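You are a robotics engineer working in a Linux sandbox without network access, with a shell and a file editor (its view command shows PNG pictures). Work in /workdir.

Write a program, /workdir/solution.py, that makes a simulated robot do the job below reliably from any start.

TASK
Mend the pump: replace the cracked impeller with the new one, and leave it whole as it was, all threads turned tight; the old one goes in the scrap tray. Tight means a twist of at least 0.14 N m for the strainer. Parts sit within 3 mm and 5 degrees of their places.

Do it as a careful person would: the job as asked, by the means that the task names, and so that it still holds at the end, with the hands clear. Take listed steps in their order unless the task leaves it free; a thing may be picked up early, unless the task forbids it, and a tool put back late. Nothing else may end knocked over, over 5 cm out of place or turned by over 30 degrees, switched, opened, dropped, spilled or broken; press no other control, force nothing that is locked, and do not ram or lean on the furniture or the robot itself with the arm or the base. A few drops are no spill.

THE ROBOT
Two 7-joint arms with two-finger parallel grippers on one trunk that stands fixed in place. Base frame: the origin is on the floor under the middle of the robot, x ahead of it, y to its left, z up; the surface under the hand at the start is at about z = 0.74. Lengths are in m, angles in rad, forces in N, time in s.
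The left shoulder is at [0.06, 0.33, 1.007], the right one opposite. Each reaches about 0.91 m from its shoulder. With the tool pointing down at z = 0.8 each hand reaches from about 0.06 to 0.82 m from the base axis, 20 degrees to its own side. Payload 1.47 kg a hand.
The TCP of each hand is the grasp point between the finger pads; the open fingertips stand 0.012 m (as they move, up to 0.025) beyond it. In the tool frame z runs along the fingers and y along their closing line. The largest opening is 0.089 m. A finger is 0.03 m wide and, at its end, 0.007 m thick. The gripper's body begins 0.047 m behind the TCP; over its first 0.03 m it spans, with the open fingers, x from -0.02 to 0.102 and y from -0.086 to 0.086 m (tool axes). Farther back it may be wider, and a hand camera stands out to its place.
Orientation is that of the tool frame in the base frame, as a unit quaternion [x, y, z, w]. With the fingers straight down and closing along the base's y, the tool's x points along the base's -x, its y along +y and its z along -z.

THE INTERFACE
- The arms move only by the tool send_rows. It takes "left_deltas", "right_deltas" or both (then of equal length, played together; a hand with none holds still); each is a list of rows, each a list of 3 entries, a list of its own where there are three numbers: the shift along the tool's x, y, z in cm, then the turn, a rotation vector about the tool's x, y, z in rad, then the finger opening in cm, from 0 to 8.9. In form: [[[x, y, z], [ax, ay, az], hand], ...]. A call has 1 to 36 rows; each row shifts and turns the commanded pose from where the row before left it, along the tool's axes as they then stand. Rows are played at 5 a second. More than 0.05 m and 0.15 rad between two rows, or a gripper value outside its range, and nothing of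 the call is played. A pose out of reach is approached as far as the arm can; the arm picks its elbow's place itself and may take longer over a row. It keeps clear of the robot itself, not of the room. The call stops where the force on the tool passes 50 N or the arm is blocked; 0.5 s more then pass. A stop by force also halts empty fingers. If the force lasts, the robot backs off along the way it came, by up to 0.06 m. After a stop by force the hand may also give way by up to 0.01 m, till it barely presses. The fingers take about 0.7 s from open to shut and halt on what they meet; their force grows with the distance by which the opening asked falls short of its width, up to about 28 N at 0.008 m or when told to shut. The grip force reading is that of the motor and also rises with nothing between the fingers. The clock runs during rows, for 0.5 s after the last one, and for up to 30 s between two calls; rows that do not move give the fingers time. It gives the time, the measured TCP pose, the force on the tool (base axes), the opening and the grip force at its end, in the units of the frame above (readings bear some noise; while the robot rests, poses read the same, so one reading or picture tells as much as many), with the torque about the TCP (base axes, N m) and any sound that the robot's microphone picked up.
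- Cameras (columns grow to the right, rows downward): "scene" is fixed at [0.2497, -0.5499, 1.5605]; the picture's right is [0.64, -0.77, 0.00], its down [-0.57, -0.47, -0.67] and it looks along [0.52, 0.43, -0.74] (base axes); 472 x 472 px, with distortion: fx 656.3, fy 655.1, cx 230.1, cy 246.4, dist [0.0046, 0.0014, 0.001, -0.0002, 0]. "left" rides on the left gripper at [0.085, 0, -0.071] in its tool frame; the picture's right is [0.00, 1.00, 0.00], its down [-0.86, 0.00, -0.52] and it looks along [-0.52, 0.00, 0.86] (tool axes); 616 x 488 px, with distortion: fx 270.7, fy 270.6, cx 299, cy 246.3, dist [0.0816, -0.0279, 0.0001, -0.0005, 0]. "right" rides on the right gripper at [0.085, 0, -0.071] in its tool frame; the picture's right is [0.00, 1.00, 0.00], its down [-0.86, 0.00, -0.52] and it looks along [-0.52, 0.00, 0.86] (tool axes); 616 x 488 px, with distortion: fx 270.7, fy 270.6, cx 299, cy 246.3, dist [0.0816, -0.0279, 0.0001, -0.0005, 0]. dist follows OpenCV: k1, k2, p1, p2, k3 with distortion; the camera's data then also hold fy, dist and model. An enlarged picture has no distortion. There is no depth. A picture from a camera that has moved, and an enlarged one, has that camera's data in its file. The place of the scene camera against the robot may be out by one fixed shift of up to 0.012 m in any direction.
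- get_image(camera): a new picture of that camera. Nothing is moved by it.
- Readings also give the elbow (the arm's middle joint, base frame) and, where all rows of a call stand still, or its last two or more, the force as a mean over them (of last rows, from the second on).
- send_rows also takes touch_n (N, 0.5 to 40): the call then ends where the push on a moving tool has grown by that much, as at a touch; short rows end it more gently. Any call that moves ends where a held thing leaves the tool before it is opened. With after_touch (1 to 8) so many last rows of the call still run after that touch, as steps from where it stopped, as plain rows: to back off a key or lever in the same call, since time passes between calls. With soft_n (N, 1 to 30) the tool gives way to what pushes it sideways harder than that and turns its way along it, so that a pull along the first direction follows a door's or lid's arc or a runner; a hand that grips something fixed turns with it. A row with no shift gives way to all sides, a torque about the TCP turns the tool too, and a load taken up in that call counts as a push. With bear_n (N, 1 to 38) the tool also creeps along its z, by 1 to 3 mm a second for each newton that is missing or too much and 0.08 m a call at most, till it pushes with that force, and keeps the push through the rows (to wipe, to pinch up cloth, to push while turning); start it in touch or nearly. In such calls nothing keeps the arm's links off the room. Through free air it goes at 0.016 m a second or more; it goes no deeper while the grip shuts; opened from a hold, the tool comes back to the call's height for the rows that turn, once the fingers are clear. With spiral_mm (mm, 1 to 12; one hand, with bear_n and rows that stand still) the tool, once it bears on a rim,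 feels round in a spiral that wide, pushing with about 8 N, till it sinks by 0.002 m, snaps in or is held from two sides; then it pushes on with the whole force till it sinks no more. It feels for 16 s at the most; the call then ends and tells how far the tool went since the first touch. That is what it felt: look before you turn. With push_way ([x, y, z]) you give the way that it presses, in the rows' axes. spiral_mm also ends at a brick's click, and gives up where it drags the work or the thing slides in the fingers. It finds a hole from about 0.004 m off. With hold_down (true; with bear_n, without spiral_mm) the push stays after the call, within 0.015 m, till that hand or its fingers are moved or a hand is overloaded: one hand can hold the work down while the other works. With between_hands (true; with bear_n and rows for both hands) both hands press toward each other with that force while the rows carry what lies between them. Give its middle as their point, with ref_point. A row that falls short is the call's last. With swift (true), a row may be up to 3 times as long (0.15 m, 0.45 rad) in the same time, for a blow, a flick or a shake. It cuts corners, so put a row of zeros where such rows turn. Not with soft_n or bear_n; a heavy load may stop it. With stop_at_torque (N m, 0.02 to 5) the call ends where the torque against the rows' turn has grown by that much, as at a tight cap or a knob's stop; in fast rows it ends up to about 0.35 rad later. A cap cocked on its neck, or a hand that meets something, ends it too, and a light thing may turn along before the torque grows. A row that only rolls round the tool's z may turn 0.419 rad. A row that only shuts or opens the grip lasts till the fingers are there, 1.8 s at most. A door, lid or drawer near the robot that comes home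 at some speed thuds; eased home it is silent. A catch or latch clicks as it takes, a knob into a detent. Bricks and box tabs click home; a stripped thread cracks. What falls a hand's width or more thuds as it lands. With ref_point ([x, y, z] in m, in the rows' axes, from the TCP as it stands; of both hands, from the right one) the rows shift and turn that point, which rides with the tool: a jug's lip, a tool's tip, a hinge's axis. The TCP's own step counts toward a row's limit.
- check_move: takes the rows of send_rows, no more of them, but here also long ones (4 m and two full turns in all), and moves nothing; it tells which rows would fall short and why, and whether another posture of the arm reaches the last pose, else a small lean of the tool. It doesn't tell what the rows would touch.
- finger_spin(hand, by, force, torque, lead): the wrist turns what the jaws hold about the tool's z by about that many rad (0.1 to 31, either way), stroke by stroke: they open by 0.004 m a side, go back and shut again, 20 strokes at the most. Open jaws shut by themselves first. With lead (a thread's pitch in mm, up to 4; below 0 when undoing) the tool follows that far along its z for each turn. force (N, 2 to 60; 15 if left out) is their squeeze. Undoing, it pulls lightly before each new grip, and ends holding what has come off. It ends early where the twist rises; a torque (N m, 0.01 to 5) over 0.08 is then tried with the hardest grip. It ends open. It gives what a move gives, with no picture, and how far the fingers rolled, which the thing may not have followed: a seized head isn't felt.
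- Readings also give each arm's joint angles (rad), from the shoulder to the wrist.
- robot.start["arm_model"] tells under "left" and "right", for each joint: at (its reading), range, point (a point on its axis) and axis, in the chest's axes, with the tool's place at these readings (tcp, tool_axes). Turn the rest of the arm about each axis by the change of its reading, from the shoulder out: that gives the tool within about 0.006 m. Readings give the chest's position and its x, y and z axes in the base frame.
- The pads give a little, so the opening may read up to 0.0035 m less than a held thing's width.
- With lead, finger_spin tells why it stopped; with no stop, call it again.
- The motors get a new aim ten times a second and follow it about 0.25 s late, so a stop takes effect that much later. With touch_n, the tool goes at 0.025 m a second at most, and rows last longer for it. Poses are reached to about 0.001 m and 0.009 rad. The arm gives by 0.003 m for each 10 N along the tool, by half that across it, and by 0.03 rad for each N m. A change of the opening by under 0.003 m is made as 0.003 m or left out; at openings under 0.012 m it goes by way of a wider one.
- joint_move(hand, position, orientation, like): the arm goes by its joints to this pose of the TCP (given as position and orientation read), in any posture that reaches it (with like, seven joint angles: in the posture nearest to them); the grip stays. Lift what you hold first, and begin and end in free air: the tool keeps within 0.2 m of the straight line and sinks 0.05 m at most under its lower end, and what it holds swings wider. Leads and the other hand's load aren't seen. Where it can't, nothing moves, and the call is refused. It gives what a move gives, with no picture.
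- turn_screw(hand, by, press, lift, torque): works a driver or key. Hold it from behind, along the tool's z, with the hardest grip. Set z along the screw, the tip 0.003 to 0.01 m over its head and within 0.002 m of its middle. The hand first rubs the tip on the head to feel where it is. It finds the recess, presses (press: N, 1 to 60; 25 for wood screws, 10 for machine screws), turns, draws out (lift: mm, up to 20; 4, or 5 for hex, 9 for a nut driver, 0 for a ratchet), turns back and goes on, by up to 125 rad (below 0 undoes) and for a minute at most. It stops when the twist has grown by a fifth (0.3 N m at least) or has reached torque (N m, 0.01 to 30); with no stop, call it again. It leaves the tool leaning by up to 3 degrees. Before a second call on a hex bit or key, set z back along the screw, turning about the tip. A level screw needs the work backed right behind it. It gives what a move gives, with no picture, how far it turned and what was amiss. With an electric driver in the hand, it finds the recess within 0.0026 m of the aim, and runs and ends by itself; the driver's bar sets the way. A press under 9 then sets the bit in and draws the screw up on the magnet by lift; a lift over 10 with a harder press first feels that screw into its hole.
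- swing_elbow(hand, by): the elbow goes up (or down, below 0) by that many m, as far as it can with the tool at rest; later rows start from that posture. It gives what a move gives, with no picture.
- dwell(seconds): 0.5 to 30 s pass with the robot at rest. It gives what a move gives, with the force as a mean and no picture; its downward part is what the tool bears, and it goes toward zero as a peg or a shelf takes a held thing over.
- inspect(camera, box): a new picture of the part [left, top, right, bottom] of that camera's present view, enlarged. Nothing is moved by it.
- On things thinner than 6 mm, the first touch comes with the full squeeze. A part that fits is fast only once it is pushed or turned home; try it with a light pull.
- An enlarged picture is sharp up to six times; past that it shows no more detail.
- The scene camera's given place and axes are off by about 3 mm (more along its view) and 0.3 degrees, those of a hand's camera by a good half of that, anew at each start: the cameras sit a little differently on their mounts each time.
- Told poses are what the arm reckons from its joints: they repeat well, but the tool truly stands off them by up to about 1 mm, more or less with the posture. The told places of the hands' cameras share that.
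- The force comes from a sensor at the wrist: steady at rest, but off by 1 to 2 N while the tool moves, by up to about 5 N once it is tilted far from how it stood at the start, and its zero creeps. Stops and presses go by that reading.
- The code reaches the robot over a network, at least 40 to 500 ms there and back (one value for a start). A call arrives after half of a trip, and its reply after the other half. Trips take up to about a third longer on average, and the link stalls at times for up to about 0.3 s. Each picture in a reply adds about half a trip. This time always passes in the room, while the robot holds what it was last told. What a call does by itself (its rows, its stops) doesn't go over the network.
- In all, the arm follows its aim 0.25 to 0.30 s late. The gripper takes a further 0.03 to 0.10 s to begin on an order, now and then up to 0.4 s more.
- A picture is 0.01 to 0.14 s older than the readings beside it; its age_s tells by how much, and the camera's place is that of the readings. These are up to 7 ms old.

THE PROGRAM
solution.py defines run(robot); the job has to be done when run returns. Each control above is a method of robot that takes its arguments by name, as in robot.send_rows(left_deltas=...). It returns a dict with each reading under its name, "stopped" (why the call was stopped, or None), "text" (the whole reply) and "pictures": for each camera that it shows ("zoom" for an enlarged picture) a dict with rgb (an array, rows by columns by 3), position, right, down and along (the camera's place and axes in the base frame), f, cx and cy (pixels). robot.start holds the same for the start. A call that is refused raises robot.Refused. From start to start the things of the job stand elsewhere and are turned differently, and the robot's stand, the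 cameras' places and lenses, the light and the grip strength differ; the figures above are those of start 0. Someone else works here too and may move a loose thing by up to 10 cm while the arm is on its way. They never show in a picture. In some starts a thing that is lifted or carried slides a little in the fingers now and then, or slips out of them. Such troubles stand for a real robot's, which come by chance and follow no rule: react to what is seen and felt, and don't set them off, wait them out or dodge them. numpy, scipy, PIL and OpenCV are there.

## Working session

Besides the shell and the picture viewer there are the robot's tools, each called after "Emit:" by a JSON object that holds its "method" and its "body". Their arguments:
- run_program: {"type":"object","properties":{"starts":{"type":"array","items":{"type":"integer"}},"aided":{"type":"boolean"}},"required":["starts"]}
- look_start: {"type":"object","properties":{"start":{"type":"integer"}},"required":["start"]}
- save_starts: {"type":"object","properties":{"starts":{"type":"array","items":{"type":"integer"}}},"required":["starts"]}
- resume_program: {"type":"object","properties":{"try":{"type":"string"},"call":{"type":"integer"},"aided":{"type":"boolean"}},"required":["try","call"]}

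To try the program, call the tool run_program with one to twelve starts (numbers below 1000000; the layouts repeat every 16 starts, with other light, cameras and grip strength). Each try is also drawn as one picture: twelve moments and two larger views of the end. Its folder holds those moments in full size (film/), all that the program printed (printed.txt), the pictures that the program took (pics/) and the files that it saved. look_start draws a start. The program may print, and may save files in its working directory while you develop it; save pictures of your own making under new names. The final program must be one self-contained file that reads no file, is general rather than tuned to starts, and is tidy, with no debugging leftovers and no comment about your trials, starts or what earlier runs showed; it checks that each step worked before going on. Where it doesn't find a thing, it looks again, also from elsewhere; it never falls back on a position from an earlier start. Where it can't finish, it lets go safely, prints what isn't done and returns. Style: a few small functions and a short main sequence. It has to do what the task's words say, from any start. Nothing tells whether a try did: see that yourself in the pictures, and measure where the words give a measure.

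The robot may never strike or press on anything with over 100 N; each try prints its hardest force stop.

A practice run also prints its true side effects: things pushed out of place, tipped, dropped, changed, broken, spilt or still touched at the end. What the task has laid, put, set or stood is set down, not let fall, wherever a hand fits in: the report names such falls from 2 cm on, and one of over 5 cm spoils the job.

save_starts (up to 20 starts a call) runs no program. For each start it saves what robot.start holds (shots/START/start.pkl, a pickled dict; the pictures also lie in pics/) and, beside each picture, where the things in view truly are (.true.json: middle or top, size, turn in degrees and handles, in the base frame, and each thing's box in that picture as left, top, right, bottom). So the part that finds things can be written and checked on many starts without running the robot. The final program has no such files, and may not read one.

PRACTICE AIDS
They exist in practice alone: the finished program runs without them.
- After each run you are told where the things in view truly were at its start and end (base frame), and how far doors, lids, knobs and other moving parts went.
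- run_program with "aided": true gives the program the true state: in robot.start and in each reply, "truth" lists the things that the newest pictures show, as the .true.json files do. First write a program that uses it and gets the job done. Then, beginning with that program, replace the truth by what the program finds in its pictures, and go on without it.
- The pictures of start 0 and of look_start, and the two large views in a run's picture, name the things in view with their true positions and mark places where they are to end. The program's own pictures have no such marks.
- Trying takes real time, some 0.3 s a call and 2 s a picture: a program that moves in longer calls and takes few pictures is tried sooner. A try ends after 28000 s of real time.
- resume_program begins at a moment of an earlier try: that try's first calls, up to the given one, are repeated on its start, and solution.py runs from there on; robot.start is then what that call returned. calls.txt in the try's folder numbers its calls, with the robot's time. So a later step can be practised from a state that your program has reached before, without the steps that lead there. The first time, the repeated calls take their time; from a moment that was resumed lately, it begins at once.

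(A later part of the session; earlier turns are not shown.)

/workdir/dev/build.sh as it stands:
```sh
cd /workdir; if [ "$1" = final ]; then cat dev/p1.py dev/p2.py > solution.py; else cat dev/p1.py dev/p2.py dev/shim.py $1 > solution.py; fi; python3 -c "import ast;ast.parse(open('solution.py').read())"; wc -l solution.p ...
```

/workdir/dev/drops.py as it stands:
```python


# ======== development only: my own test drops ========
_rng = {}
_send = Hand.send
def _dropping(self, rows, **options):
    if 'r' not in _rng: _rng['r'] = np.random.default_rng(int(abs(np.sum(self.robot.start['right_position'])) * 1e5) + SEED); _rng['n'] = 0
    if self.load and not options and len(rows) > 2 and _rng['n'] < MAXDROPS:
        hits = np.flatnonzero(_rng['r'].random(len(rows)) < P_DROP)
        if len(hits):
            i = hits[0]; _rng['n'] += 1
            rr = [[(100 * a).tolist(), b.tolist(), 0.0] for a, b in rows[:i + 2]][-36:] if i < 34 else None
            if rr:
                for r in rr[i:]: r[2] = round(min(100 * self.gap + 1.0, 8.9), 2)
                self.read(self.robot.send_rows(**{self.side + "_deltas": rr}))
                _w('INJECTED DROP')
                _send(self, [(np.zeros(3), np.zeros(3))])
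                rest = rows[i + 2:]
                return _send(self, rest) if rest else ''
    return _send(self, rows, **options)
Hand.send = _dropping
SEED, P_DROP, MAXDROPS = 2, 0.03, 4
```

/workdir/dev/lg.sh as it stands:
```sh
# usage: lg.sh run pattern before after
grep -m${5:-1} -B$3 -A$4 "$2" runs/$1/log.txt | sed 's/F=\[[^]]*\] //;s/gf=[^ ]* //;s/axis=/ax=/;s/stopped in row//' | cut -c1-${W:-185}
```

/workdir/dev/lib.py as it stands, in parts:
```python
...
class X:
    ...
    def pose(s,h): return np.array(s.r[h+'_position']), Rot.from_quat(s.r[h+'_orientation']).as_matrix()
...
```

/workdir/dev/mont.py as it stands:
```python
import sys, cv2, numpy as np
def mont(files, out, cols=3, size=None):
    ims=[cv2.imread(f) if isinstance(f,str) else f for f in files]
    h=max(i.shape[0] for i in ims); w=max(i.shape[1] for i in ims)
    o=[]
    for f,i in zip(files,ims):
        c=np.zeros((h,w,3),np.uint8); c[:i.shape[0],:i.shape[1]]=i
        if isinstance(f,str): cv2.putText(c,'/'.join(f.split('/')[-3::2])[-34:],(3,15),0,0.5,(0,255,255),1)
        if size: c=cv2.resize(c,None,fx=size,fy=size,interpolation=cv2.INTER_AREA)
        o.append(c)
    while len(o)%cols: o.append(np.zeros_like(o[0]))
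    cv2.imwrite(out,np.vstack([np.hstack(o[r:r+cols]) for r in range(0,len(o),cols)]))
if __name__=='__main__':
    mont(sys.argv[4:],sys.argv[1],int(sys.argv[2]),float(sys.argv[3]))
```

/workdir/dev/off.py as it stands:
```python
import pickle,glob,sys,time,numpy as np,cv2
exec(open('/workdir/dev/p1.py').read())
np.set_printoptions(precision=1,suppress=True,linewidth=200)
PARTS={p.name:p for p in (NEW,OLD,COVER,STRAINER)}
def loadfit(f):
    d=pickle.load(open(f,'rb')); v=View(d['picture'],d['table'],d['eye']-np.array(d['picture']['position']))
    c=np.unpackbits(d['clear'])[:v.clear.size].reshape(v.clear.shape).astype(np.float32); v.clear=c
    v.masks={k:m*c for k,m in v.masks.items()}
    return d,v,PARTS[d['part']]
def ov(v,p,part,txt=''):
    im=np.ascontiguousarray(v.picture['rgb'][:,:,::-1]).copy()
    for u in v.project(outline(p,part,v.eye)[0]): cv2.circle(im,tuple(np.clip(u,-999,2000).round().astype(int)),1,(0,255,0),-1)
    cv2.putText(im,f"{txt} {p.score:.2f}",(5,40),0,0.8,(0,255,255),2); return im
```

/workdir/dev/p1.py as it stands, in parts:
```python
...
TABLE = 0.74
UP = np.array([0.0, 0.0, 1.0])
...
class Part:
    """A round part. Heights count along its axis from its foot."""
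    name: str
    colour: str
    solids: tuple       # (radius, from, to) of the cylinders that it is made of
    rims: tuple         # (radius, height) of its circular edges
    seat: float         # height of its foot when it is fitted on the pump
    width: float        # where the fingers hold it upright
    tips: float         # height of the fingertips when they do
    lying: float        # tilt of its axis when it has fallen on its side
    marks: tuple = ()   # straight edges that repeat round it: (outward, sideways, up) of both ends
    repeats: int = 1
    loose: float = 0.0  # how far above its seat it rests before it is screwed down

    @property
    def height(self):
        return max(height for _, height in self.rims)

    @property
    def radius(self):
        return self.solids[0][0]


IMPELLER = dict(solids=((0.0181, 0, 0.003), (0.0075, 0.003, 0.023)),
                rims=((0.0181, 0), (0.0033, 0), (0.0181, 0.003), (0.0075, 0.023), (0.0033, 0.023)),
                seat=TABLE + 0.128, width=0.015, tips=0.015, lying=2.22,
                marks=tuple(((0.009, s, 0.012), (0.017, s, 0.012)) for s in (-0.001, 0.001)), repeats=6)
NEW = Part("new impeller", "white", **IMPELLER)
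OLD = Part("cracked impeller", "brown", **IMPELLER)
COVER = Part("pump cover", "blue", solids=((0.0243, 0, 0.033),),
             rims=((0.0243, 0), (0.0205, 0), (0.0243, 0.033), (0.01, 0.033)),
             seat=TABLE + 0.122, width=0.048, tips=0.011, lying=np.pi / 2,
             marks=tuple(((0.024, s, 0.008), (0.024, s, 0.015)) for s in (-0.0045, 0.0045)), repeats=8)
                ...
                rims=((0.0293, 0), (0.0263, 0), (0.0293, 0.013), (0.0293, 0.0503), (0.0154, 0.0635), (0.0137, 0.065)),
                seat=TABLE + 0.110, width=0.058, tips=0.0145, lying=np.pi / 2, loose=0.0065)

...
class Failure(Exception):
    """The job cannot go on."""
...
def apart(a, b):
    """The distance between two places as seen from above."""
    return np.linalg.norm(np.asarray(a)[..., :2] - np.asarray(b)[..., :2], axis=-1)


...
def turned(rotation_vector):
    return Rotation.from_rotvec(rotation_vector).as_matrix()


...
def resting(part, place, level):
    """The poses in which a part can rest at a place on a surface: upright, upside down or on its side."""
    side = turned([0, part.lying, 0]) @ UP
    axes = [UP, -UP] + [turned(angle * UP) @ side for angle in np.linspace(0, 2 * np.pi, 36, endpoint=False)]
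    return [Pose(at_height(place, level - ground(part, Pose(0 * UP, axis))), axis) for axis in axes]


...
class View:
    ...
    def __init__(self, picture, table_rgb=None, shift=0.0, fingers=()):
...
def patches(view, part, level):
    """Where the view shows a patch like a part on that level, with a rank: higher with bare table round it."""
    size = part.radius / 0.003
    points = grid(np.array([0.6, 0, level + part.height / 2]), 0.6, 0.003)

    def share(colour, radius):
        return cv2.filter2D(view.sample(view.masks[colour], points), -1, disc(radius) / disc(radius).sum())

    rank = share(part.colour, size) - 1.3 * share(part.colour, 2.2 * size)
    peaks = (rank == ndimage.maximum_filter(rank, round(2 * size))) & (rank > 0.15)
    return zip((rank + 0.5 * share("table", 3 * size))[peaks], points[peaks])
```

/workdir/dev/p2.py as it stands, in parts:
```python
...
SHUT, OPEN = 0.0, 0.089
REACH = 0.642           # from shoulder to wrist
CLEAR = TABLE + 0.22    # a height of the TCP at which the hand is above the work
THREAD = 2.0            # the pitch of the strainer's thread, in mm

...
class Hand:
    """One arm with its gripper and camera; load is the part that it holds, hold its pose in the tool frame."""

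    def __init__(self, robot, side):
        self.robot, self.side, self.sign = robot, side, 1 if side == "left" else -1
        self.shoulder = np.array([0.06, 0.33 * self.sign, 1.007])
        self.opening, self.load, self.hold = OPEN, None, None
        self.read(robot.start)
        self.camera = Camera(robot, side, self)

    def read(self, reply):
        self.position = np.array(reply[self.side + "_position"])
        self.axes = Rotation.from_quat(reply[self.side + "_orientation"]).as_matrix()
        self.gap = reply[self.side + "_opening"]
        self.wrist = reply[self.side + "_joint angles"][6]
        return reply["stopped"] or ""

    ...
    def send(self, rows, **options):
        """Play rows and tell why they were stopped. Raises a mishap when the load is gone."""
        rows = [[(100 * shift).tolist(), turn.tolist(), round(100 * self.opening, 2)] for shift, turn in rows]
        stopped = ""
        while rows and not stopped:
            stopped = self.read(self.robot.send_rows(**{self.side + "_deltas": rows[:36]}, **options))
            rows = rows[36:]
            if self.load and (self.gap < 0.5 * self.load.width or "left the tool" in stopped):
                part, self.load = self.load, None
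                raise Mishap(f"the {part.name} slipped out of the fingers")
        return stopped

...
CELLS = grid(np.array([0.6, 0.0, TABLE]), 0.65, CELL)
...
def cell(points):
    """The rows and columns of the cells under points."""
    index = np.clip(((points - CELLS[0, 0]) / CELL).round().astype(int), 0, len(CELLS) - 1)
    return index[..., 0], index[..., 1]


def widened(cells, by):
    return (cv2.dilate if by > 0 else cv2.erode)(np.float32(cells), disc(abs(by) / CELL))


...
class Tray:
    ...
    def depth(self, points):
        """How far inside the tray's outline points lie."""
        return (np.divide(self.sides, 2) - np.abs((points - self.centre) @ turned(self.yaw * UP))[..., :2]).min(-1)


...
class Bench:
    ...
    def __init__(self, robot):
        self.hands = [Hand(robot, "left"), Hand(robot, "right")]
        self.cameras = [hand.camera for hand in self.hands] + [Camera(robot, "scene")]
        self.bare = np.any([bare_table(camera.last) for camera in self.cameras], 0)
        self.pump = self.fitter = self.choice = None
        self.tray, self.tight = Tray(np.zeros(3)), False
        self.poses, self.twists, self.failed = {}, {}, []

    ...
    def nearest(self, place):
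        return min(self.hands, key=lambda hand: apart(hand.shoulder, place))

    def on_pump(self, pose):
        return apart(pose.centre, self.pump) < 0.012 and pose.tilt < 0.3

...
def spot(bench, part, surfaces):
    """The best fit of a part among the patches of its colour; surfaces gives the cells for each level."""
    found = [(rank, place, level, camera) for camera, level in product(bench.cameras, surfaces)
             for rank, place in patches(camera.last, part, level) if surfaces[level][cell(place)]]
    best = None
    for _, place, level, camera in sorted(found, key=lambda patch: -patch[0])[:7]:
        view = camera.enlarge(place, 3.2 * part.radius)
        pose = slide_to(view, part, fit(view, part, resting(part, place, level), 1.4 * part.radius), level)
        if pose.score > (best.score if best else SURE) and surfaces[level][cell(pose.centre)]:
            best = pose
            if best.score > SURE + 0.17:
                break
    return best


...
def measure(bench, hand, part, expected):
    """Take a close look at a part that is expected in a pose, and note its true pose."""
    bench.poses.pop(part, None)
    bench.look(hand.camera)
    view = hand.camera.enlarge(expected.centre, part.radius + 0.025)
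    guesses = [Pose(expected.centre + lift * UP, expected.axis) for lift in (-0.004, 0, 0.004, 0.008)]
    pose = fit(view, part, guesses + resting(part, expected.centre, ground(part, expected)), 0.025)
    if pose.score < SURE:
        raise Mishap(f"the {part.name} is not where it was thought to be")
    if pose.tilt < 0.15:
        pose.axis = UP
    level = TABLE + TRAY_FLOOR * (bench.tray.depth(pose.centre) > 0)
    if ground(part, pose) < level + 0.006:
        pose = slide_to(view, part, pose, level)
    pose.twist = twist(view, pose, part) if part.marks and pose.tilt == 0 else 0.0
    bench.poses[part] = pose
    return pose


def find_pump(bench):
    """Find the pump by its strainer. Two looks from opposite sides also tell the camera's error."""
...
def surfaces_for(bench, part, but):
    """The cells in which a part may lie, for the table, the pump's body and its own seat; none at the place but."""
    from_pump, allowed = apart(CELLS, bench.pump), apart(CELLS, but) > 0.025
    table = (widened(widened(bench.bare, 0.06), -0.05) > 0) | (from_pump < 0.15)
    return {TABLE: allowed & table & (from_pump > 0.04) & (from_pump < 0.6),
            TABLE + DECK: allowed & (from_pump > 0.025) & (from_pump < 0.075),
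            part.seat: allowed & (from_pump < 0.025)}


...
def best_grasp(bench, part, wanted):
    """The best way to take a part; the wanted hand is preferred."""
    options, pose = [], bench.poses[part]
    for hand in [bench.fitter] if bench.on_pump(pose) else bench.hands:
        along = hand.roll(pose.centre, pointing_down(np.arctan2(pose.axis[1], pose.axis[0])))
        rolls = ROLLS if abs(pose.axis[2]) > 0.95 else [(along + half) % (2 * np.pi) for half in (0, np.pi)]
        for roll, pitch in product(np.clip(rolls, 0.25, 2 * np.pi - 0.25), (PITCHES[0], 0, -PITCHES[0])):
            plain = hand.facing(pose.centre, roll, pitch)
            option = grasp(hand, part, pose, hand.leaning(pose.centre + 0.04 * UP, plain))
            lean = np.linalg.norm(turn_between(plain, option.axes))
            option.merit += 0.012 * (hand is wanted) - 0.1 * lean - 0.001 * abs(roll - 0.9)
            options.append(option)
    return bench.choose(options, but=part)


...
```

```bash
cd /workdir && for s in 38 40; do echo == $s; W=130 sh dev/lg.sh 015_start$s "cracked impeller slipped" 4 14 | grep -v "^    truth.*call\|^--"; done; echo == 39; cat runs/015_start39/printed.txt;  grep -B2 -A3 INJECTED runs/015_start39/log.txt | sed 's/F=.*//' | cut -c1-130
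```

```text
== 38
#71 t=240 throw_out>scrap>cross l p=[0.5507 0.2037 0.8093] yaw=37 tilt=0.2 op=0.0248 q=[-0.1  0.4  0.4  2.1 -0.2  0.7 -2.1]  
    truth #71 cracked impeller [0.555, 0.181, 0.755] yaw=-71.0 tilt=0 z=[0.744, 0.767]
INJECTED DROP
#72 t=241 throw_out>scrap>cross l p=[0.5509 0.2035 0.8096] yaw=37 tilt=0.2 op=0.0 q=[-0.1  0.4  0.4  2.1 -0.2  0.7 -2.1]  
PRINT the cracked impeller slipped out of the fingers; trying again
#73 t=244 throw_out>find>viewpoints>rise l p=[0.5503 0.2035 0.9609] yaw=37 tilt=0.3 op=0.0 q=[-0.1  0.1  0.4  1.9 -0.1  1.1 -2.2] 
    fit17 #77 cracked impeller [ 0.5606 -0.3954  0.7446] ax=[ 0.61 -0.47 -0.64] score=0.47 err=[   5.5848 -576.4174  -10.4059] til
    fit18 #78 cracked impeller [ 0.5577 -0.3952  0.7476] ax=[ 0.56 -0.5  -0.66] score=0.45 err=[   2.6586 -576.2112   -7.3667] til
    fit19 #79 cracked impeller [0.6232 0.6126 0.7537] ax=[-0.91  0.01 -0.42] score=0.36 err=[ 68.2282 431.5703  -1.3476] tilt=0
    fit20 #80 cracked impeller [ 0.4487 -0.1199  0.7511] ax=[-0.67 -0.47 -0.57] score=0.24 err=[-106.3222 -300.9167   -3.85  ] til
    fit21 #81 cracked impeller [ 0.6182 -0.4648  0.7519] ax=[0.05 0.05 1.  ] score=0.30 err=[  63.2147 -645.782    -3.1067] tilt=0
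    fit22 #82 cracked impeller [ 0.5098 -0.4643  0.7503] ax=[ 0.03  0.07 -1.  ] score=0.19 err=[ -45.2009 -645.2635   -4.6704] til
    fit23 #83 cracked impeller [0.4212 0.1316 0.7534] ax=[-0.16  0.73 -0.66] score=0.08 err=[-133.7911  -49.3704   -1.6234] tilt=0
#84 t=264 throw_out>find>cross>rise l p=[0.5503 0.2036 0.9713] yaw=37 tilt=0.2 op=0.0 q=[-0.1  0.1  0.4  1.9 -0.1  1.1 -2.2]  
#85 t=268 throw_out>find>cross l p=[0.2993 0.3595 1.1191] yaw=36 tilt=0.2 op=0.0 q=[-0.2 -0.8  0.1  2.2  0.   1.7 -2.7]  
#86 t=275 throw_out>find>cross r p=[ 0.554  -0.3928  0.992 ] yaw=142 tilt=25.2 op=0.06 q=[-0.   0.4 -0.3  1.4  0.3  1.8  0.4]  
    fit24 #88 cracked impeller [ 0.5436 -0.3903  0.7359] ax=[-0.29  0.   -0.96] score=0.53 err=[ -11.4261 -571.2992  -19.1255] til
#89 t=286 throw_out>pick>approach>visit>cross r p=[ 0.5491 -0.394   0.9888] yaw=-70 tilt=25.3 op=0.06 q=[ 0.1 -0.  -0.1  2.1 -0.5 
#90 t=294 throw_out>pick>approach>visit>feel r p=[ 0.5493 -0.3946  0.8104] yaw=-71 tilt=25.3 op=0.06 q=[ 0.1  0.3 -0.1  2.2 -0.7  
== 40
    truth #71 cracked impeller [0.778, 0.069, 0.753] yaw=-98.0 tilt=135 z=[0.73, 0.776]
INJECTED DROP
#72 t=208 throw_out>scrap>cross r p=[ 0.6314 -0.0478  0.945 ] yaw=-61 tilt=1.2 op=0.0 q=[ 0.   0.7  0.7  1.3 -0.4  1.3 -1.4]  
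    truth #72 cracked impeller [0.75, 0.071, 0.756] yaw=-31.0 tilt=99 z=[0.737, 0.774]
PRINT the cracked impeller slipped out of the fingers; trying again
#73 t=209 throw_out>find>viewpoints>rise r p=[ 0.6317 -0.0484  0.9598] yaw=-61 tilt=1.2 op=0.0 q=[ 0.   0.7  0.7  1.2 -0.4  1.3 -1
    fit17 #77 cracked impeller [0.7431 0.0518 0.7548] ax=[ 0.   -0.76 -0.65] score=0.32 err=[ -6.8649 -19.2146  -1.2168] tilt=99
    fit18 #78 cracked impeller [0.7745 0.0704 0.7574] ax=[-0.62  0.   -0.79] score=0.43 err=[24.4744 -0.5675  1.4049] tilt=99
    fit19 #79 cracked impeller [ 0.5039 -0.1742  0.7523] ax=[-0.63 -0.45 -0.63] score=0.33 err=[-246.1327 -245.1518   -3.7463] til
    fit20 #80 cracked impeller [ 0.5033 -0.1756  0.7509] ax=[-0.63 -0.47 -0.61] score=0.32 err=[-246.7339 -246.5915   -5.0513] til
    fit21 #81 cracked impeller [ 0.601  -0.0345  0.7525] ax=[-0.22 -0.72 -0.66] score=0.10 err=[-148.954  -105.4653   -3.5395] til
    fit22 #82 cracked impeller [ 0.6333 -0.1856  0.8501] ax=[ 0.53  0.61 -0.59] score=0.30 err=[-116.6722 -256.5604   94.0995] til
    fit23 #83 cracked impeller [ 0.6351 -0.1807  0.7532] ax=[-0.14 -0.92 -0.36] score=0.32 err=[-114.909  -251.722    -2.8084] til
#84 t=224 throw_out>find>viewpoints>cross r p=[ 0.4399 -0.091   1.0594] yaw=-19 tilt=0.3 op=0.0 q=[-0.4 -0.2  0.9  1.9  0.1  1.4 -
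    fit24 #88 cracked impeller [ 0.601  -0.4832  0.7531] ax=[ 0.76 -0.26 -0.6 ] score=0.38 err=[-148.9752 -554.1659   -2.9303] til
    fit25 #89 cracked impeller [0.7409 0.0659 0.7545] ax=[ 0.07 -0.16 -0.99] score=0.51 err=[-9.1492 -5.1168 -1.5006] tilt=99
    fit26 #90 cracked impeller [0.7541 0.0553 0.748 ] ax=[ 0.42 -0.55 -0.72] score=0.47 err=[  4.1012 -15.6676  -8.0446] tilt=99
    fit27 #91 cracked impeller [ 0.6546 -0.5611  0.7471] ax=[ 0.43 -0.51 -0.74] score=0.21 err=[ -95.3518 -632.0956   -8.9327] til
    fit28 #92 cracked impeller [ 0.5014 -0.177   0.754 ] ax=[ 0.04  0.05 -1.  ] score=0.29 err=[-248.5896 -247.9901   -2.0379] til
== 39
the strainer slipped out of the fingers; trying again
the pump cover slipped out of the fingers; trying again
the pump cover slipped out of the fingers; trying again
the pump cover slipped out of the fingers; trying again
Stopped, as the pump cover was not found. Not done: take off the cover, scrap the cracked impeller, fit the new impeller, put the cover back, screw the strainer on.
    truth #39 strainer [0.312, 0.039, 0.778] yaw=-28.0 tilt=13 z=[0.738, 0.819]
    truth #39 reed set [0.66, -0.41, 0.775] yaw=-90.0 tilt=0 z=[0.747, 0.803]
INJECTED DROP
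#40 t=152 take_off>set_aside>cross l p=[ 0.5223 -0.0339  0.8731] yaw=-85 tilt=0.3 
    truth #40 strainer [0.28, 0.04, 0.772] yaw=-20.0 tilt=0 z=[0.74, 0.805]
PRINT the strainer slipped out of the fingers; trying again
--
#103 t=316 take_off>pick>rise l p=[0.6199 0.0601 0.935 ] yaw=25 tilt=0.4 
    truth #103 pump cover [0.62, 0.06, 0.878] yaw=-94.0 tilt=0 z=[0.862, 0.895]
INJECTED DROP
#104 t=318 take_off>pick>rise l p=[0.6199 0.06   0.9348] yaw=25 tilt=0.4 
PRINT the pump cover slipped out of the fingers; trying again
#105 t=319 take_off>find>viewpoints>rise l p=[0.6199 0.0601 0.9604] yaw=25 tilt=0.4 
--
    truth #123 pump cover [0.62, 0.06, 0.878] yaw=-69.0 tilt=0 z=[0.862, 0.895]
    truth #123 cracked impeller [0.62, 0.06, 0.879] yaw=-92.0 tilt=0 z=[0.868, 0.891]
INJECTED DROP
#124 t=344 take_off>set_aside>cross l p=[0.6053 0.0467 0.943 ] yaw=4 tilt=0.5 
PRINT the pump cover slipped out of the fingers; trying again
#125 t=345 take_off>find>viewpoints>rise l p=[0.6056 0.0466 0.9592] yaw=4 tilt=0.5 
--
#143 t=371 take_off>set_aside>cross l p=[ 0.5534 -0.0041  0.897 ] yaw=63 tilt=0.4 
    truth #143 pump cover [0.205, -0.091, 0.74] yaw=-111.0 tilt=137 z=[0.71, 0.77]
INJECTED DROP
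#144 t=372 take_off>set_aside>cross l p=[ 0.5532 -0.004   0.8967] yaw=63 tilt=0.3 
    truth #144 pump cover [0.296, 0.209, 0.025] yaw=-54.0 tilt=91 z=[-0.003, 0.052]
PRINT the pump cover slipped out of the fingers; trying again
```

```bash
cd /workdir && W=140 sh dev/lg.sh 015_start40 "fit28 " 0 26 | grep -v "^    truth.*call\|^--"; R=runs/015_start40; python3 dev/mont.py dev/m.png 4 0.7 $R/fit17.jpg $R/fit18.jpg $R/fit25.jpg $R/fit26.jpg $R/fit31.jpg $R/fit32.jpg $R/fit33.jpg $R/fit34.jpg
```

```text
    fit28 #92 cracked impeller [ 0.5014 -0.177   0.754 ] ax=[ 0.04  0.05 -1.  ] score=0.29 err=[-248.5896 -247.9901   -2.0379] tilt=99
    fit29 #93 cracked impeller [0.7744 0.073  0.7575] ax=[-0.61  0.01 -0.79] score=0.39 err=[24.3765  1.9626  1.4553] tilt=99
    fit30 #94 cracked impeller [ 0.6663 -0.5755  0.7553] ax=[-0.77  0.03 -0.63] score=0.09 err=[ -83.71   -646.5065   -0.7076] tilt=99
#95 t=241 throw_out>find>cross r p=[ 0.301  -0.36    1.1217] yaw=-35 tilt=0.4 op=0.0 q=[-0.5 -0.8  0.2  2.2  0.1  1.7 -2.8]  
#96 t=249 throw_out>find>cross l p=[0.7174 0.0827 1.0452] yaw=-102 tilt=24.4 op=0.06 q=[ 0.2  0.8 -0.1  0.7  0.4  1.5  1.6]  
#97 t=250 throw_out>find>cross l p=[0.7411 0.0678 1.0586] yaw=-91 tilt=29.5 op=0.06 q=[ 0.3  0.8 -0.1  0.7  0.5  1.4  1.7]  
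    fit31 #99 cracked impeller [0.7482 0.0733 0.754 ] ax=[ 0.5   0.72 -0.48] score=0.32 err=[-1.7561  2.3057 -2.0128] tilt=99
#100 t=253 throw_out>find>viewpoints>cross>rise l p=[0.7412 0.0676 1.062 ] yaw=-91 tilt=29.7 op=0.06 q=[ 0.3  0.8 -0.1  0.7  0.5  1.4  1.7] 
#101 t=261 throw_out>find>viewpoints>cross l p=[0.3316 0.3347 1.0992] yaw=54 tilt=2.4 op=0.06 q=[ 0.3 -0.7 -0.2  2.3 -0.1  1.6 -2.1]  
#102 t=262 throw_out>find>viewpoints>cross l p=[0.2976 0.357  1.1197] yaw=36 tilt=0.1 op=0.06 q=[ 0.4 -0.8 -0.3  2.2 -0.2  1.7 -2.4]  
#103 t=268 throw_out>find>viewpoints>cross r p=[ 0.5801 -0.2316  1.0594] yaw=147 tilt=0.3 op=0.0 q=[-1.9 -0.6  1.7  1.5  0.6  1.5  0.4]  
    fit32 #107 cracked impeller [ 0.6129 -0.1689  0.7513] ax=[-0. -0. -1.] score=0.22 err=[-137.1021 -239.8731   -4.6935] tilt=99
    fit33 #108 cracked impeller [ 0.5203 -0.2     0.7531] ax=[-0.8   0.02 -0.61] score=0.20 err=[-229.6822 -271.0053   -2.9413] tilt=99
    fit34 #109 cracked impeller [ 0.5868 -0.1334  0.7529] ax=[-0.1  -0.85 -0.51] score=0.19 err=[-163.153  -204.4258   -3.0825] tilt=99
    fit35 #110 cracked impeller [0.4934 0.0352 0.7512] ax=[ 0.03 -0.08 -1.  ] score=0.05 err=[-256.5734  -35.8079   -4.8306] tilt=99
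    fit36 #111 cracked impeller [0.3099 0.0783 0.7511] ax=[-0.08  0.03 -1.  ] score=0.32 err=[-440.1402    7.2506   -4.8976] tilt=99
    fit37 #112 cracked impeller [ 0.5685 -0.0321  0.7545] ax=[-0.1   0.82 -0.57] score=0.23 err=[-181.4816 -103.0911   -1.4802] tilt=99
    fit38 #113 cracked impeller [0.6018 0.0078 0.7534] ax=[-0.44 -0.71 -0.55] score=0.41 err=[-148.1535  -63.1781   -2.5853] tilt=99
#114 t=287 throw_out>find>viewpoints>cross r p=[ 0.5208 -0.3902  1.0618] yaw=-36 tilt=0.1 op=0.0 q=[-1.8  0.3  1.8  1.8 -0.3  1.4 -2.4]  
    fit39 #118 cracked impeller [ 0.5935 -0.4872  0.7502] ax=[-0.03 -0.15 -0.99] score=0.48 err=[-156.4508 -558.1613   -5.8054] tilt=99
    fit40 #119 cracked impeller [0.7402 0.0652 0.7555] ax=[ 0.06 -0.16 -0.99] score=0.51 err=[-9.7777 -5.7934 -0.4656] tilt=99
    fit41 #120 cracked impeller [0.7716 0.0721 0.7592] ax=[-0.61 -0.   -0.79] score=0.43 err=[21.6259  1.0631  3.2116] tilt=99
    fit42 #121 cracked impeller [ 0.4786 -0.2065  0.7506] ax=[-0.8  -0.14 -0.58] score=0.30 err=[-271.3852 -277.5383   -5.4462] tilt=99
    fit43 #122 cracked impeller [ 0.5654 -0.5603  0.7509] ax=[ 0.05 -0.03 -1.  ] score=0.21 err=[-184.6186 -631.306    -5.0615] tilt=99
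    fit44 #123 cracked impeller [ 1.1255 -0.3736  0.7532] ax=[ 0.8   0.01 -0.6 ] score=0.25 err=[ 375.5046 -444.5836   -2.7889] tilt=99
    fit45 #124 cracked impeller [0.4932 0.0751 0.7538] ax=[-0.13  0.75 -0.64] score=0.11 err=[-256.7825    4.068    -2.2135] tilt=99
```

View /workdir/dev/m.png

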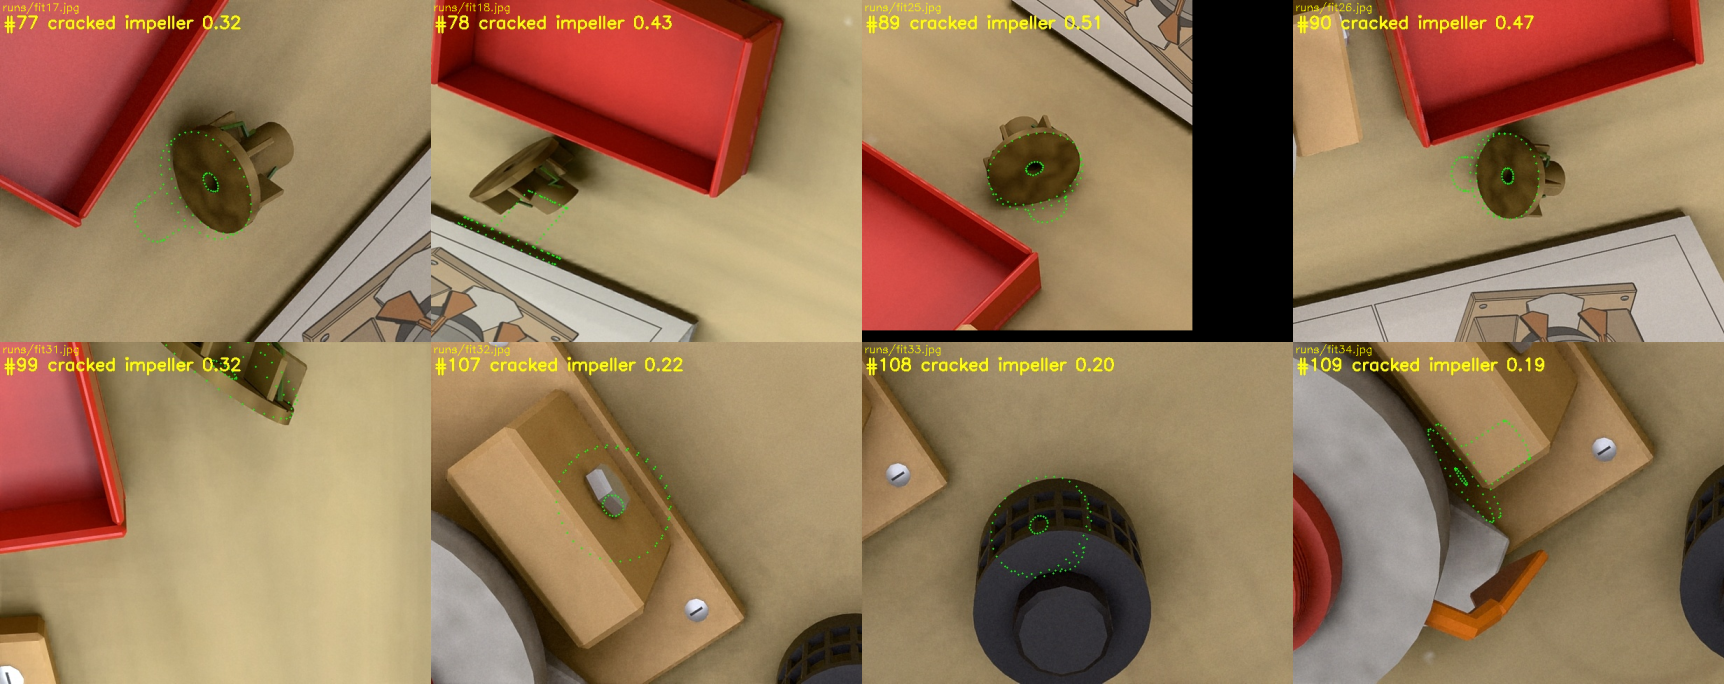

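```bash
cd /workdir && cp dev/p1.py dev/p1_v2.py && cp dev/p2.py dev/p2_v2.py && python3 - <<'E'
import re
def sub(f, a, b):
    s = open(f).read(); assert s.count(a) == 1, (a, s.count(a)); open(f, 'w').write(s.replace(a, b))
p1, p2 = 'dev/p1.py', 'dev/p2.py'
sub(p1, "    lying: float        # tilt of its axis when it has fallen on its side\n",
        "    lying: tuple        # the tilts that its axis may have when it has fallen on its side\n"
        "    strays: float       # how far from its last known place it is searched for\n")
sub(p1, "tips=0.015, lying=2.22,", "tips=0.015, lying=(1.73, 2.22),")
sub(p1, '"white", **IMPELLER', '"white", strays=0.5, **IMPELLER')
sub(p1, '"brown", **IMPELLER', '"brown", strays=0.3, **IMPELLER')
sub(p1, "tips=0.011, lying=np.pi / 2,", "tips=0.011, lying=(1.57,), strays=0.8,")
sub(p1, "tips=0.0145, lying=np.pi / 2, loose", "tips=0.0145, lying=(1.57,), strays=0.8, loose")
sub(p1, """    side = turned([0, part.lying, 0]) @ UP
    axes = [UP, -UP] + [turned(angle * UP) @ side for angle in np.linspace(0, 2 * np.pi, 36, endpoint=False)]
""", """    angles = np.linspace(0, 2 * np.pi, 36, endpoint=False)
    axes = [UP, -UP] + [turned(angle * UP) @ turned([0, tilt, 0]) @ UP for tilt in part.lying for angle in angles]
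""")
sub(p2, """    def __init__(self, robot, side):
        self.robot, self.side, self.sign = robot, side, 1 if side == "left" else -1
""", """    def __init__(self, robot, side, whereabouts):
        self.robot, self.side, self.whereabouts = robot, side, whereabouts
        self.sign = 1 if side == "left" else -1
""")
sub(p2, """                part, self.load = self.load, None
""", """                part, self.load = self.load, None
                self.whereabouts[part] = self.position
""")
sub(p2, """        self.hands = [Hand(robot, "left"), Hand(robot, "right")]
""", """        self.whereabouts = {}
        self.hands = [Hand(robot, side, self.whereabouts) for side in ("left", "right")]
""")
sub(p2, """    bench.poses[part] = pose
    return pose


def find_pump""", """    bench.poses[part], bench.whereabouts[part] = pose, pose.centre
    return pose


def find_pump""")
sub(p2, """    found = [(rank, place, level, camera) for camera, level in product(bench.cameras, surfaces)
             for rank, place in patches(camera.last, part, level) if surfaces[level][cell(place)]]
""", """    found = [(rank, place, level, camera) for camera, level in product(bench.cameras, surfaces)
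             for rank, place in patches(camera.last, part, level) if surfaces[level][cell(place)]]
""")
sub(p1, """    peaks = (rank == ndimage.maximum_filter(rank, round(2 * size))) & (rank > 0.15)
    return zip((rank + 0.5 * share("table", 3 * size))[peaks], points[peaks])
""", """    rank += 1e-6 * points[..., :2] @ (1, np.pi)
    peaks = (rank == ndimage.maximum_filter(rank, round(2 * size))) & (rank > 0.15)
    return zip((rank + 0.5 * share("table", 3 * size))[peaks], points[peaks])
""")
sub(p2, """    from_pump, allowed = apart(CELLS, bench.pump), apart(CELLS, but) > 0.025
    table = (widened(widened(bench.bare, 0.06), -0.05) > 0) | (from_pump < 0.15)
    return {TABLE: allowed & table & (from_pump > 0.04) & (from_pump < 0.6),
""", """    from_pump = apart(CELLS, bench.pump)
    reached = np.any([apart(CELLS, hand.shoulder) < ARM for hand in bench.hands], 0)
    allowed = reached & (apart(CELLS, bench.whereabouts.get(part, bench.pump)) < part.strays) & (apart(CELLS, but) > 0.025)
    table = widened(widened(bench.bare | (from_pump < 0.15) | (bench.tray.depth(CELLS) > 0), 0.06), -0.05) > 0
    return {TABLE: allowed & table & (from_pump > 0.04),
""")
sub(p2, "REACH = 0.642           # from shoulder to wrist\n", "REACH = 0.642           # from shoulder to wrist\nARM = 0.82              # how far out from its shoulder a leaning hand can work\n")
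sub(p2, """            bench.poses.pop(part, None)
    raise Failure(f"the {part.name} was not found")""", """            bench.poses.pop(part, None)
            bench.failed.append(plan)
    raise Failure(f"the {part.name} was not found")""")
sub(p2, """    for hand in [bench.fitter] if bench.on_pump(pose) else bench.hands:
""", """    able = [hand for hand in bench.hands if apart(hand.shoulder, pose.centre) < ARM] or [bench.nearest(pose.centre)]
    for hand in [bench.fitter] if bench.on_pump(pose) else able:
""")
E
cat dev/t8.py | head -40
```

```text
exec(open('/workdir/dev/off.py').read())
ims=[]
for f in sys.argv[1:]:
    d,v,part=loadfit('runs/'+f+'.pkl'); gs=[Pose(*g) for g in d['guesses']]
    g=gs[-26]; gs=gs[:-26]+resting(part,g.centre,ground(part,g))
    p=fit(v,part,gs,0.025); ims.append(cv2.resize(ov(v,p,part,f[9:]),(492,390)))
while len(ims)%3: ims.append(ims[0]*0)
cv2.imwrite('dev/m.png',np.vstack([np.hstack(ims[i:i+3]) for i in range(0,len(ims),3)]))
```

```bash
cd /workdir && python3 - <<'E'
def sub(f, a, b):
    s = open(f).read(); assert s.count(a) == 1, (a, s.count(a)); open(f, 'w').write(s.replace(a, b))
sub('dev/p1.py', """    rank = share(part.colour, size) - 1.3 * share(part.colour, 2.2 * size)
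    rank += 1e-6 * points[..., :2] @ (1, np.pi)
""", """    tie_break = 1e-6 * points @ (1, np.pi, 0)
    rank = share(part.colour, size) - 1.3 * share(part.colour, 2.2 * size) + tie_break
""")
sub('dev/t8.py', "g=gs[-26]; gs=gs[:-26]+", "k=38 if len(gs)<60 else 74; g=gs[-k]; gs=gs[:-k]+")
E
cat dev/off.py | head -30; python3 dev/t8.py 015_start40/fit17 015_start40/fit18 015_start40/fit25 015_start40/fit26 015_start40/fit29 015_start40/fit31
```

```text
import pickle,glob,sys,time,numpy as np,cv2
exec(open('/workdir/dev/p1.py').read())
np.set_printoptions(precision=1,suppress=True,linewidth=200)
PARTS={p.name:p for p in (NEW,OLD,COVER,STRAINER)}
def loadfit(f):
    d=pickle.load(open(f,'rb')); v=View(d['picture'],d['table'],d['eye']-np.array(d['picture']['position']))
    c=np.unpackbits(d['clear'])[:v.clear.size].reshape(v.clear.shape).astype(np.float32); v.clear=c
    v.masks={k:m*c for k,m in v.masks.items()}
    return d,v,PARTS[d['part']]
def ov(v,p,part,txt=''):
    im=np.ascontiguousarray(v.picture['rgb'][:,:,::-1]).copy()
    for u in v.project(outline(p,part,v.eye)[0]): cv2.circle(im,tuple(np.clip(u,-999,2000).round().astype(int)),1,(0,255,0),-1)
    cv2.putText(im,f"{txt} {p.score:.2f}",(5,40),0,0.8,(0,255,255),2); return im
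```

View /workdir/dev/m.png

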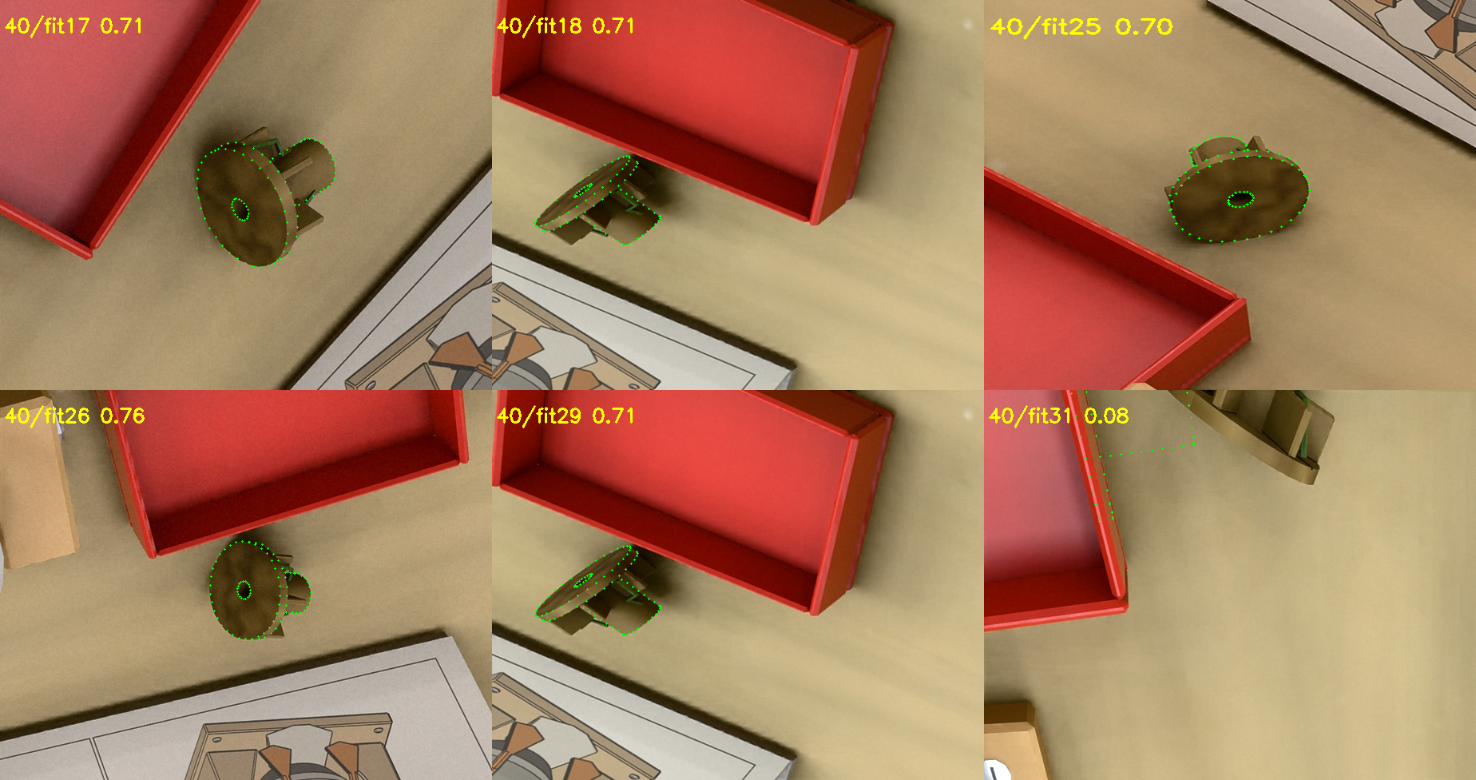

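```bash
cd /workdir && sh dev/build.sh dev/drops.py
```

```text
1101 solution.py
```

Emit:
{"method": "run_program", "body": {"starts": [35,38,40,41,42,43], "aided": true}}

```text
start 35: the program ran to its end; ended at 658 s after 249 calls; force stops 0; side effects: none; picture: runs/016_start35/film.png
truly, at the start (base frame, m): new impeller middle [0.624, -0.273, 0.751], turned 6.0 degrees; pump cover middle [0.62, -0.04, 0.878], turned -90.0 degrees; strainer middle [0.62, -0.04, 0.883], turned -90.0 degrees; scrap tray top [0.695, 0.165, 0.744], turned -76.0 degrees; call insert middle [0.315, 0.12, 0.771], turned -86.0 degrees
truly, at the end (base frame, m): pump cover middle [0.62, -0.041, 0.878], turned -91.0 degrees; strainer middle [0.62, -0.04, 0.883], turned -56.0 degrees; cracked impeller middle [0.698, 0.167, 0.755], turned -106.0 degrees; scrap tray top [0.695, 0.165, 0.744], turned -76.0 degrees; scrap tray middle [0.695, 0.165, 0.751], turned -76.0 degrees; leaflet middle [0.905, 0.065, 0.873], turned -81.0 degrees; call insert middle [0.315, 0.12, 0.771], turned -86.0 degrees
the pump cover slipped out of the fingers; trying again
the cracked impeller slipped out of the fingers; trying again
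the cracked impeller is not where it was thought to be; trying again
the cracked impeller slipped out of the fingers; trying again
the new impeller slipped out of the fingers; trying again
The pump is mended.

start 38: the program ran to its end; ended at 602 s after 194 calls; force stops 0; side effects: none; picture: runs/016_start38/film.png
truly, at the start (base frame, m): new impeller middle [0.652, -0.196, 0.751], turned 161.0 degrees; pump cover middle [0.57, 0.01, 0.878], turned -90.0 degrees; strainer middle [0.57, 0.01, 0.883], turned -90.0 degrees; scrap tray top [0.556, 0.198, 0.744], turned -67.0 degrees; call insert middle [0.265, 0.17, 0.771], turned -86.0 degrees
truly, at the end (base frame, m): pump cover middle [0.57, 0.009, 0.878], turned -45.0 degrees; strainer middle [0.57, 0.01, 0.883], turned 22.0 degrees; cracked impeller middle [0.555, 0.167, 0.755], turned -71.0 degrees; scrap tray top [0.556, 0.198, 0.744], turned -67.0 degrees; leaflet middle [0.784, 0.095, 0.873], turned -90.0 degrees; scrap tray middle [0.556, 0.198, 0.751], turned -67.0 degrees; call barrel middle [0.52, -0.47, 0.776], turned -90.0 degrees; mouthpiece middle [0.55, -0.39, 0.754], turned -90.0 degrees
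the strainer has slid in the fingers
the cracked impeller slipped out of the fingers; trying again
the new impeller slipped out of the fingers; trying again
the new impeller slipped out of the fingers; trying again
The pump is mended.

start 40: the program ran to its end; ended at 432 s after 179 calls; force stops 0; side effects: impeller old was dropped, not set down; picture: runs/016_start40/film.png
truly, at the start (base frame, m): new impeller middle [0.714, -0.151, 0.751], turned -175.0 degrees; pump cover middle [0.62, -0.09, 0.878], turned -90.0 degrees; strainer middle [0.62, -0.09, 0.883], turned -90.0 degrees; scrap tray top [0.666, 0.08, 0.744], turned -86.0 degrees; call insert middle [0.315, 0.07, 0.771], turned -86.0 degrees
truly, at the end (base frame, m): new impeller middle [0.714, -0.151, 0.751], turned -175.0 degrees; pump cover middle [0.498, 0.032, 0.756], turned -53.0 degrees; strainer middle [0.494, -0.187, 0.772], turned -146.0 degrees; scrap tray top [0.666, 0.08, 0.744], turned -86.0 degrees; call insert middle [0.315, 0.07, 0.771], turned -86.0 degrees; scrap tray middle [0.666, 0.08, 0.751], turned -86.0 degrees
the strainer slipped out of the fingers; trying again
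the pump cover slipped out of the fingers; trying again
the cracked impeller slipped out of the fingers; trying again
Stopped, as the cracked impeller was not found. Not done: scrap the cracked impeller, fit the new impeller, put the cover back, screw the strainer on.

start 41: the program ran to its end; ended at 859 s after 281 calls; force stops 0; side effects: none; picture: runs/016_start41/film.png
truly, at the start (base frame, m): new impeller middle [0.522, -0.331, 0.751], turned -113.0 degrees; pump cover middle [0.62, -0.04, 0.878], turned -90.0 degrees; strainer middle [0.62, -0.04, 0.883], turned -90.0 degrees; scrap tray top [0.589, 0.203, 0.744], turned -89.0 degrees; call insert middle [0.315, 0.12, 0.771], turned -86.0 degrees
truly, at the end (base frame, m): pump cover middle [0.62, -0.041, 0.878], turned 135.0 degrees; strainer middle [0.62, -0.04, 0.883], turned 120.0 degrees; cracked impeller middle [0.585, 0.2, 0.755], turned -77.0 degrees; scrap tray top [0.589, 0.203, 0.744], turned -89.0 degrees; leaflet middle [0.84, 0.077, 0.873], turned -88.0 degrees; scrap tray middle [0.589, 0.203, 0.751], turned -89.0 degrees; call insert middle [0.315, 0.12, 0.771], turned -86.0 degrees
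the strainer slipped out of the fingers; trying again
the pump cover slipped out of the fingers; trying again
the cracked impeller slipped out of the fingers; trying again
the right hand did not get to [0.582 0.197 0.96 ]: stopped in row 1 (right hand): the held thing left the tool; the commanded pose is now the measured one; trying again
the new impeller slipped out of the fingers; trying again
the new impeller is not where it was thought to be; trying again
the new impeller slipped out of the fingers; trying again
the new impeller slipped out of the fingers; trying again
The pump is mended.

start 42: the program ran to its end; ended at 321 s after 111 calls; force stops 0; side effects: none; picture: runs/016_start42/film.png
truly, at the start (base frame, m): new impeller middle [0.604, -0.221, 0.751], turned 23.0 degrees; pump cover middle [0.62, -0.09, 0.878], turned -90.0 degrees; strainer middle [0.62, -0.09, 0.883], turned -90.0 degrees; scrap tray top [0.678, 0.12, 0.744], turned -90.0 degrees; call insert middle [0.315, 0.07, 0.771], turned -86.0 degrees
truly, at the end (base frame, m): new impeller middle [0.604, -0.221, 0.751], turned 23.0 degrees; pump cover middle [0.62, -0.09, 0.878], turned -90.0 degrees; strainer middle [0.161, -0.165, 0.074], turned -96.0 degrees; cracked impeller middle [0.62, -0.09, 0.879], turned -90.0 degrees; scrap tray top [0.678, 0.12, 0.744], turned -90.0 degrees; call insert middle [0.315, 0.07, 0.771], turned -86.0 degrees
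the strainer slipped out of the fingers; trying again
Stopped, as the strainer was not found. Not done: take off the strainer, take off the cover, scrap the cracked impeller, fit the new impeller, put the cover back, screw the strainer on.

start 43: the program ran to its end; ended at 622 s after 203 calls; force stops 0; side effects: none; picture: runs/016_start43/film.png
truly, at the start (base frame, m): new impeller middle [0.599, -0.298, 0.751], turned 99.0 degrees; pump cover middle [0.67, -0.04, 0.878], turned -90.0 degrees; strainer middle [0.67, -0.04, 0.883], turned -90.0 degrees; scrap tray top [0.618, 0.16, 0.744], turned -59.0 degrees; call insert middle [0.365, 0.12, 0.771], turned -86.0 degrees
truly, at the end (base frame, m): pump cover middle [0.67, -0.04, 0.878], turned -91.0 degrees; strainer middle [0.67, -0.04, 0.883], turned -35.0 degrees; cracked impeller middle [0.625, 0.147, 0.755], turned -119.0 degrees; scrap tray top [0.618, 0.16, 0.744], turned -59.0 degrees; leaflet middle [0.915, -0.114, 0.873], turned -91.0 degrees; scrap tray middle [0.618, 0.16, 0.751], turned -59.0 degrees; call insert middle [0.365, 0.12, 0.771], turned -86.0 degrees
the strainer slipped out of the fingers; trying again
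the cracked impeller slipped out of the fingers; trying again
the cracked impeller slipped out of the fingers; trying again
The pump is mended.
```

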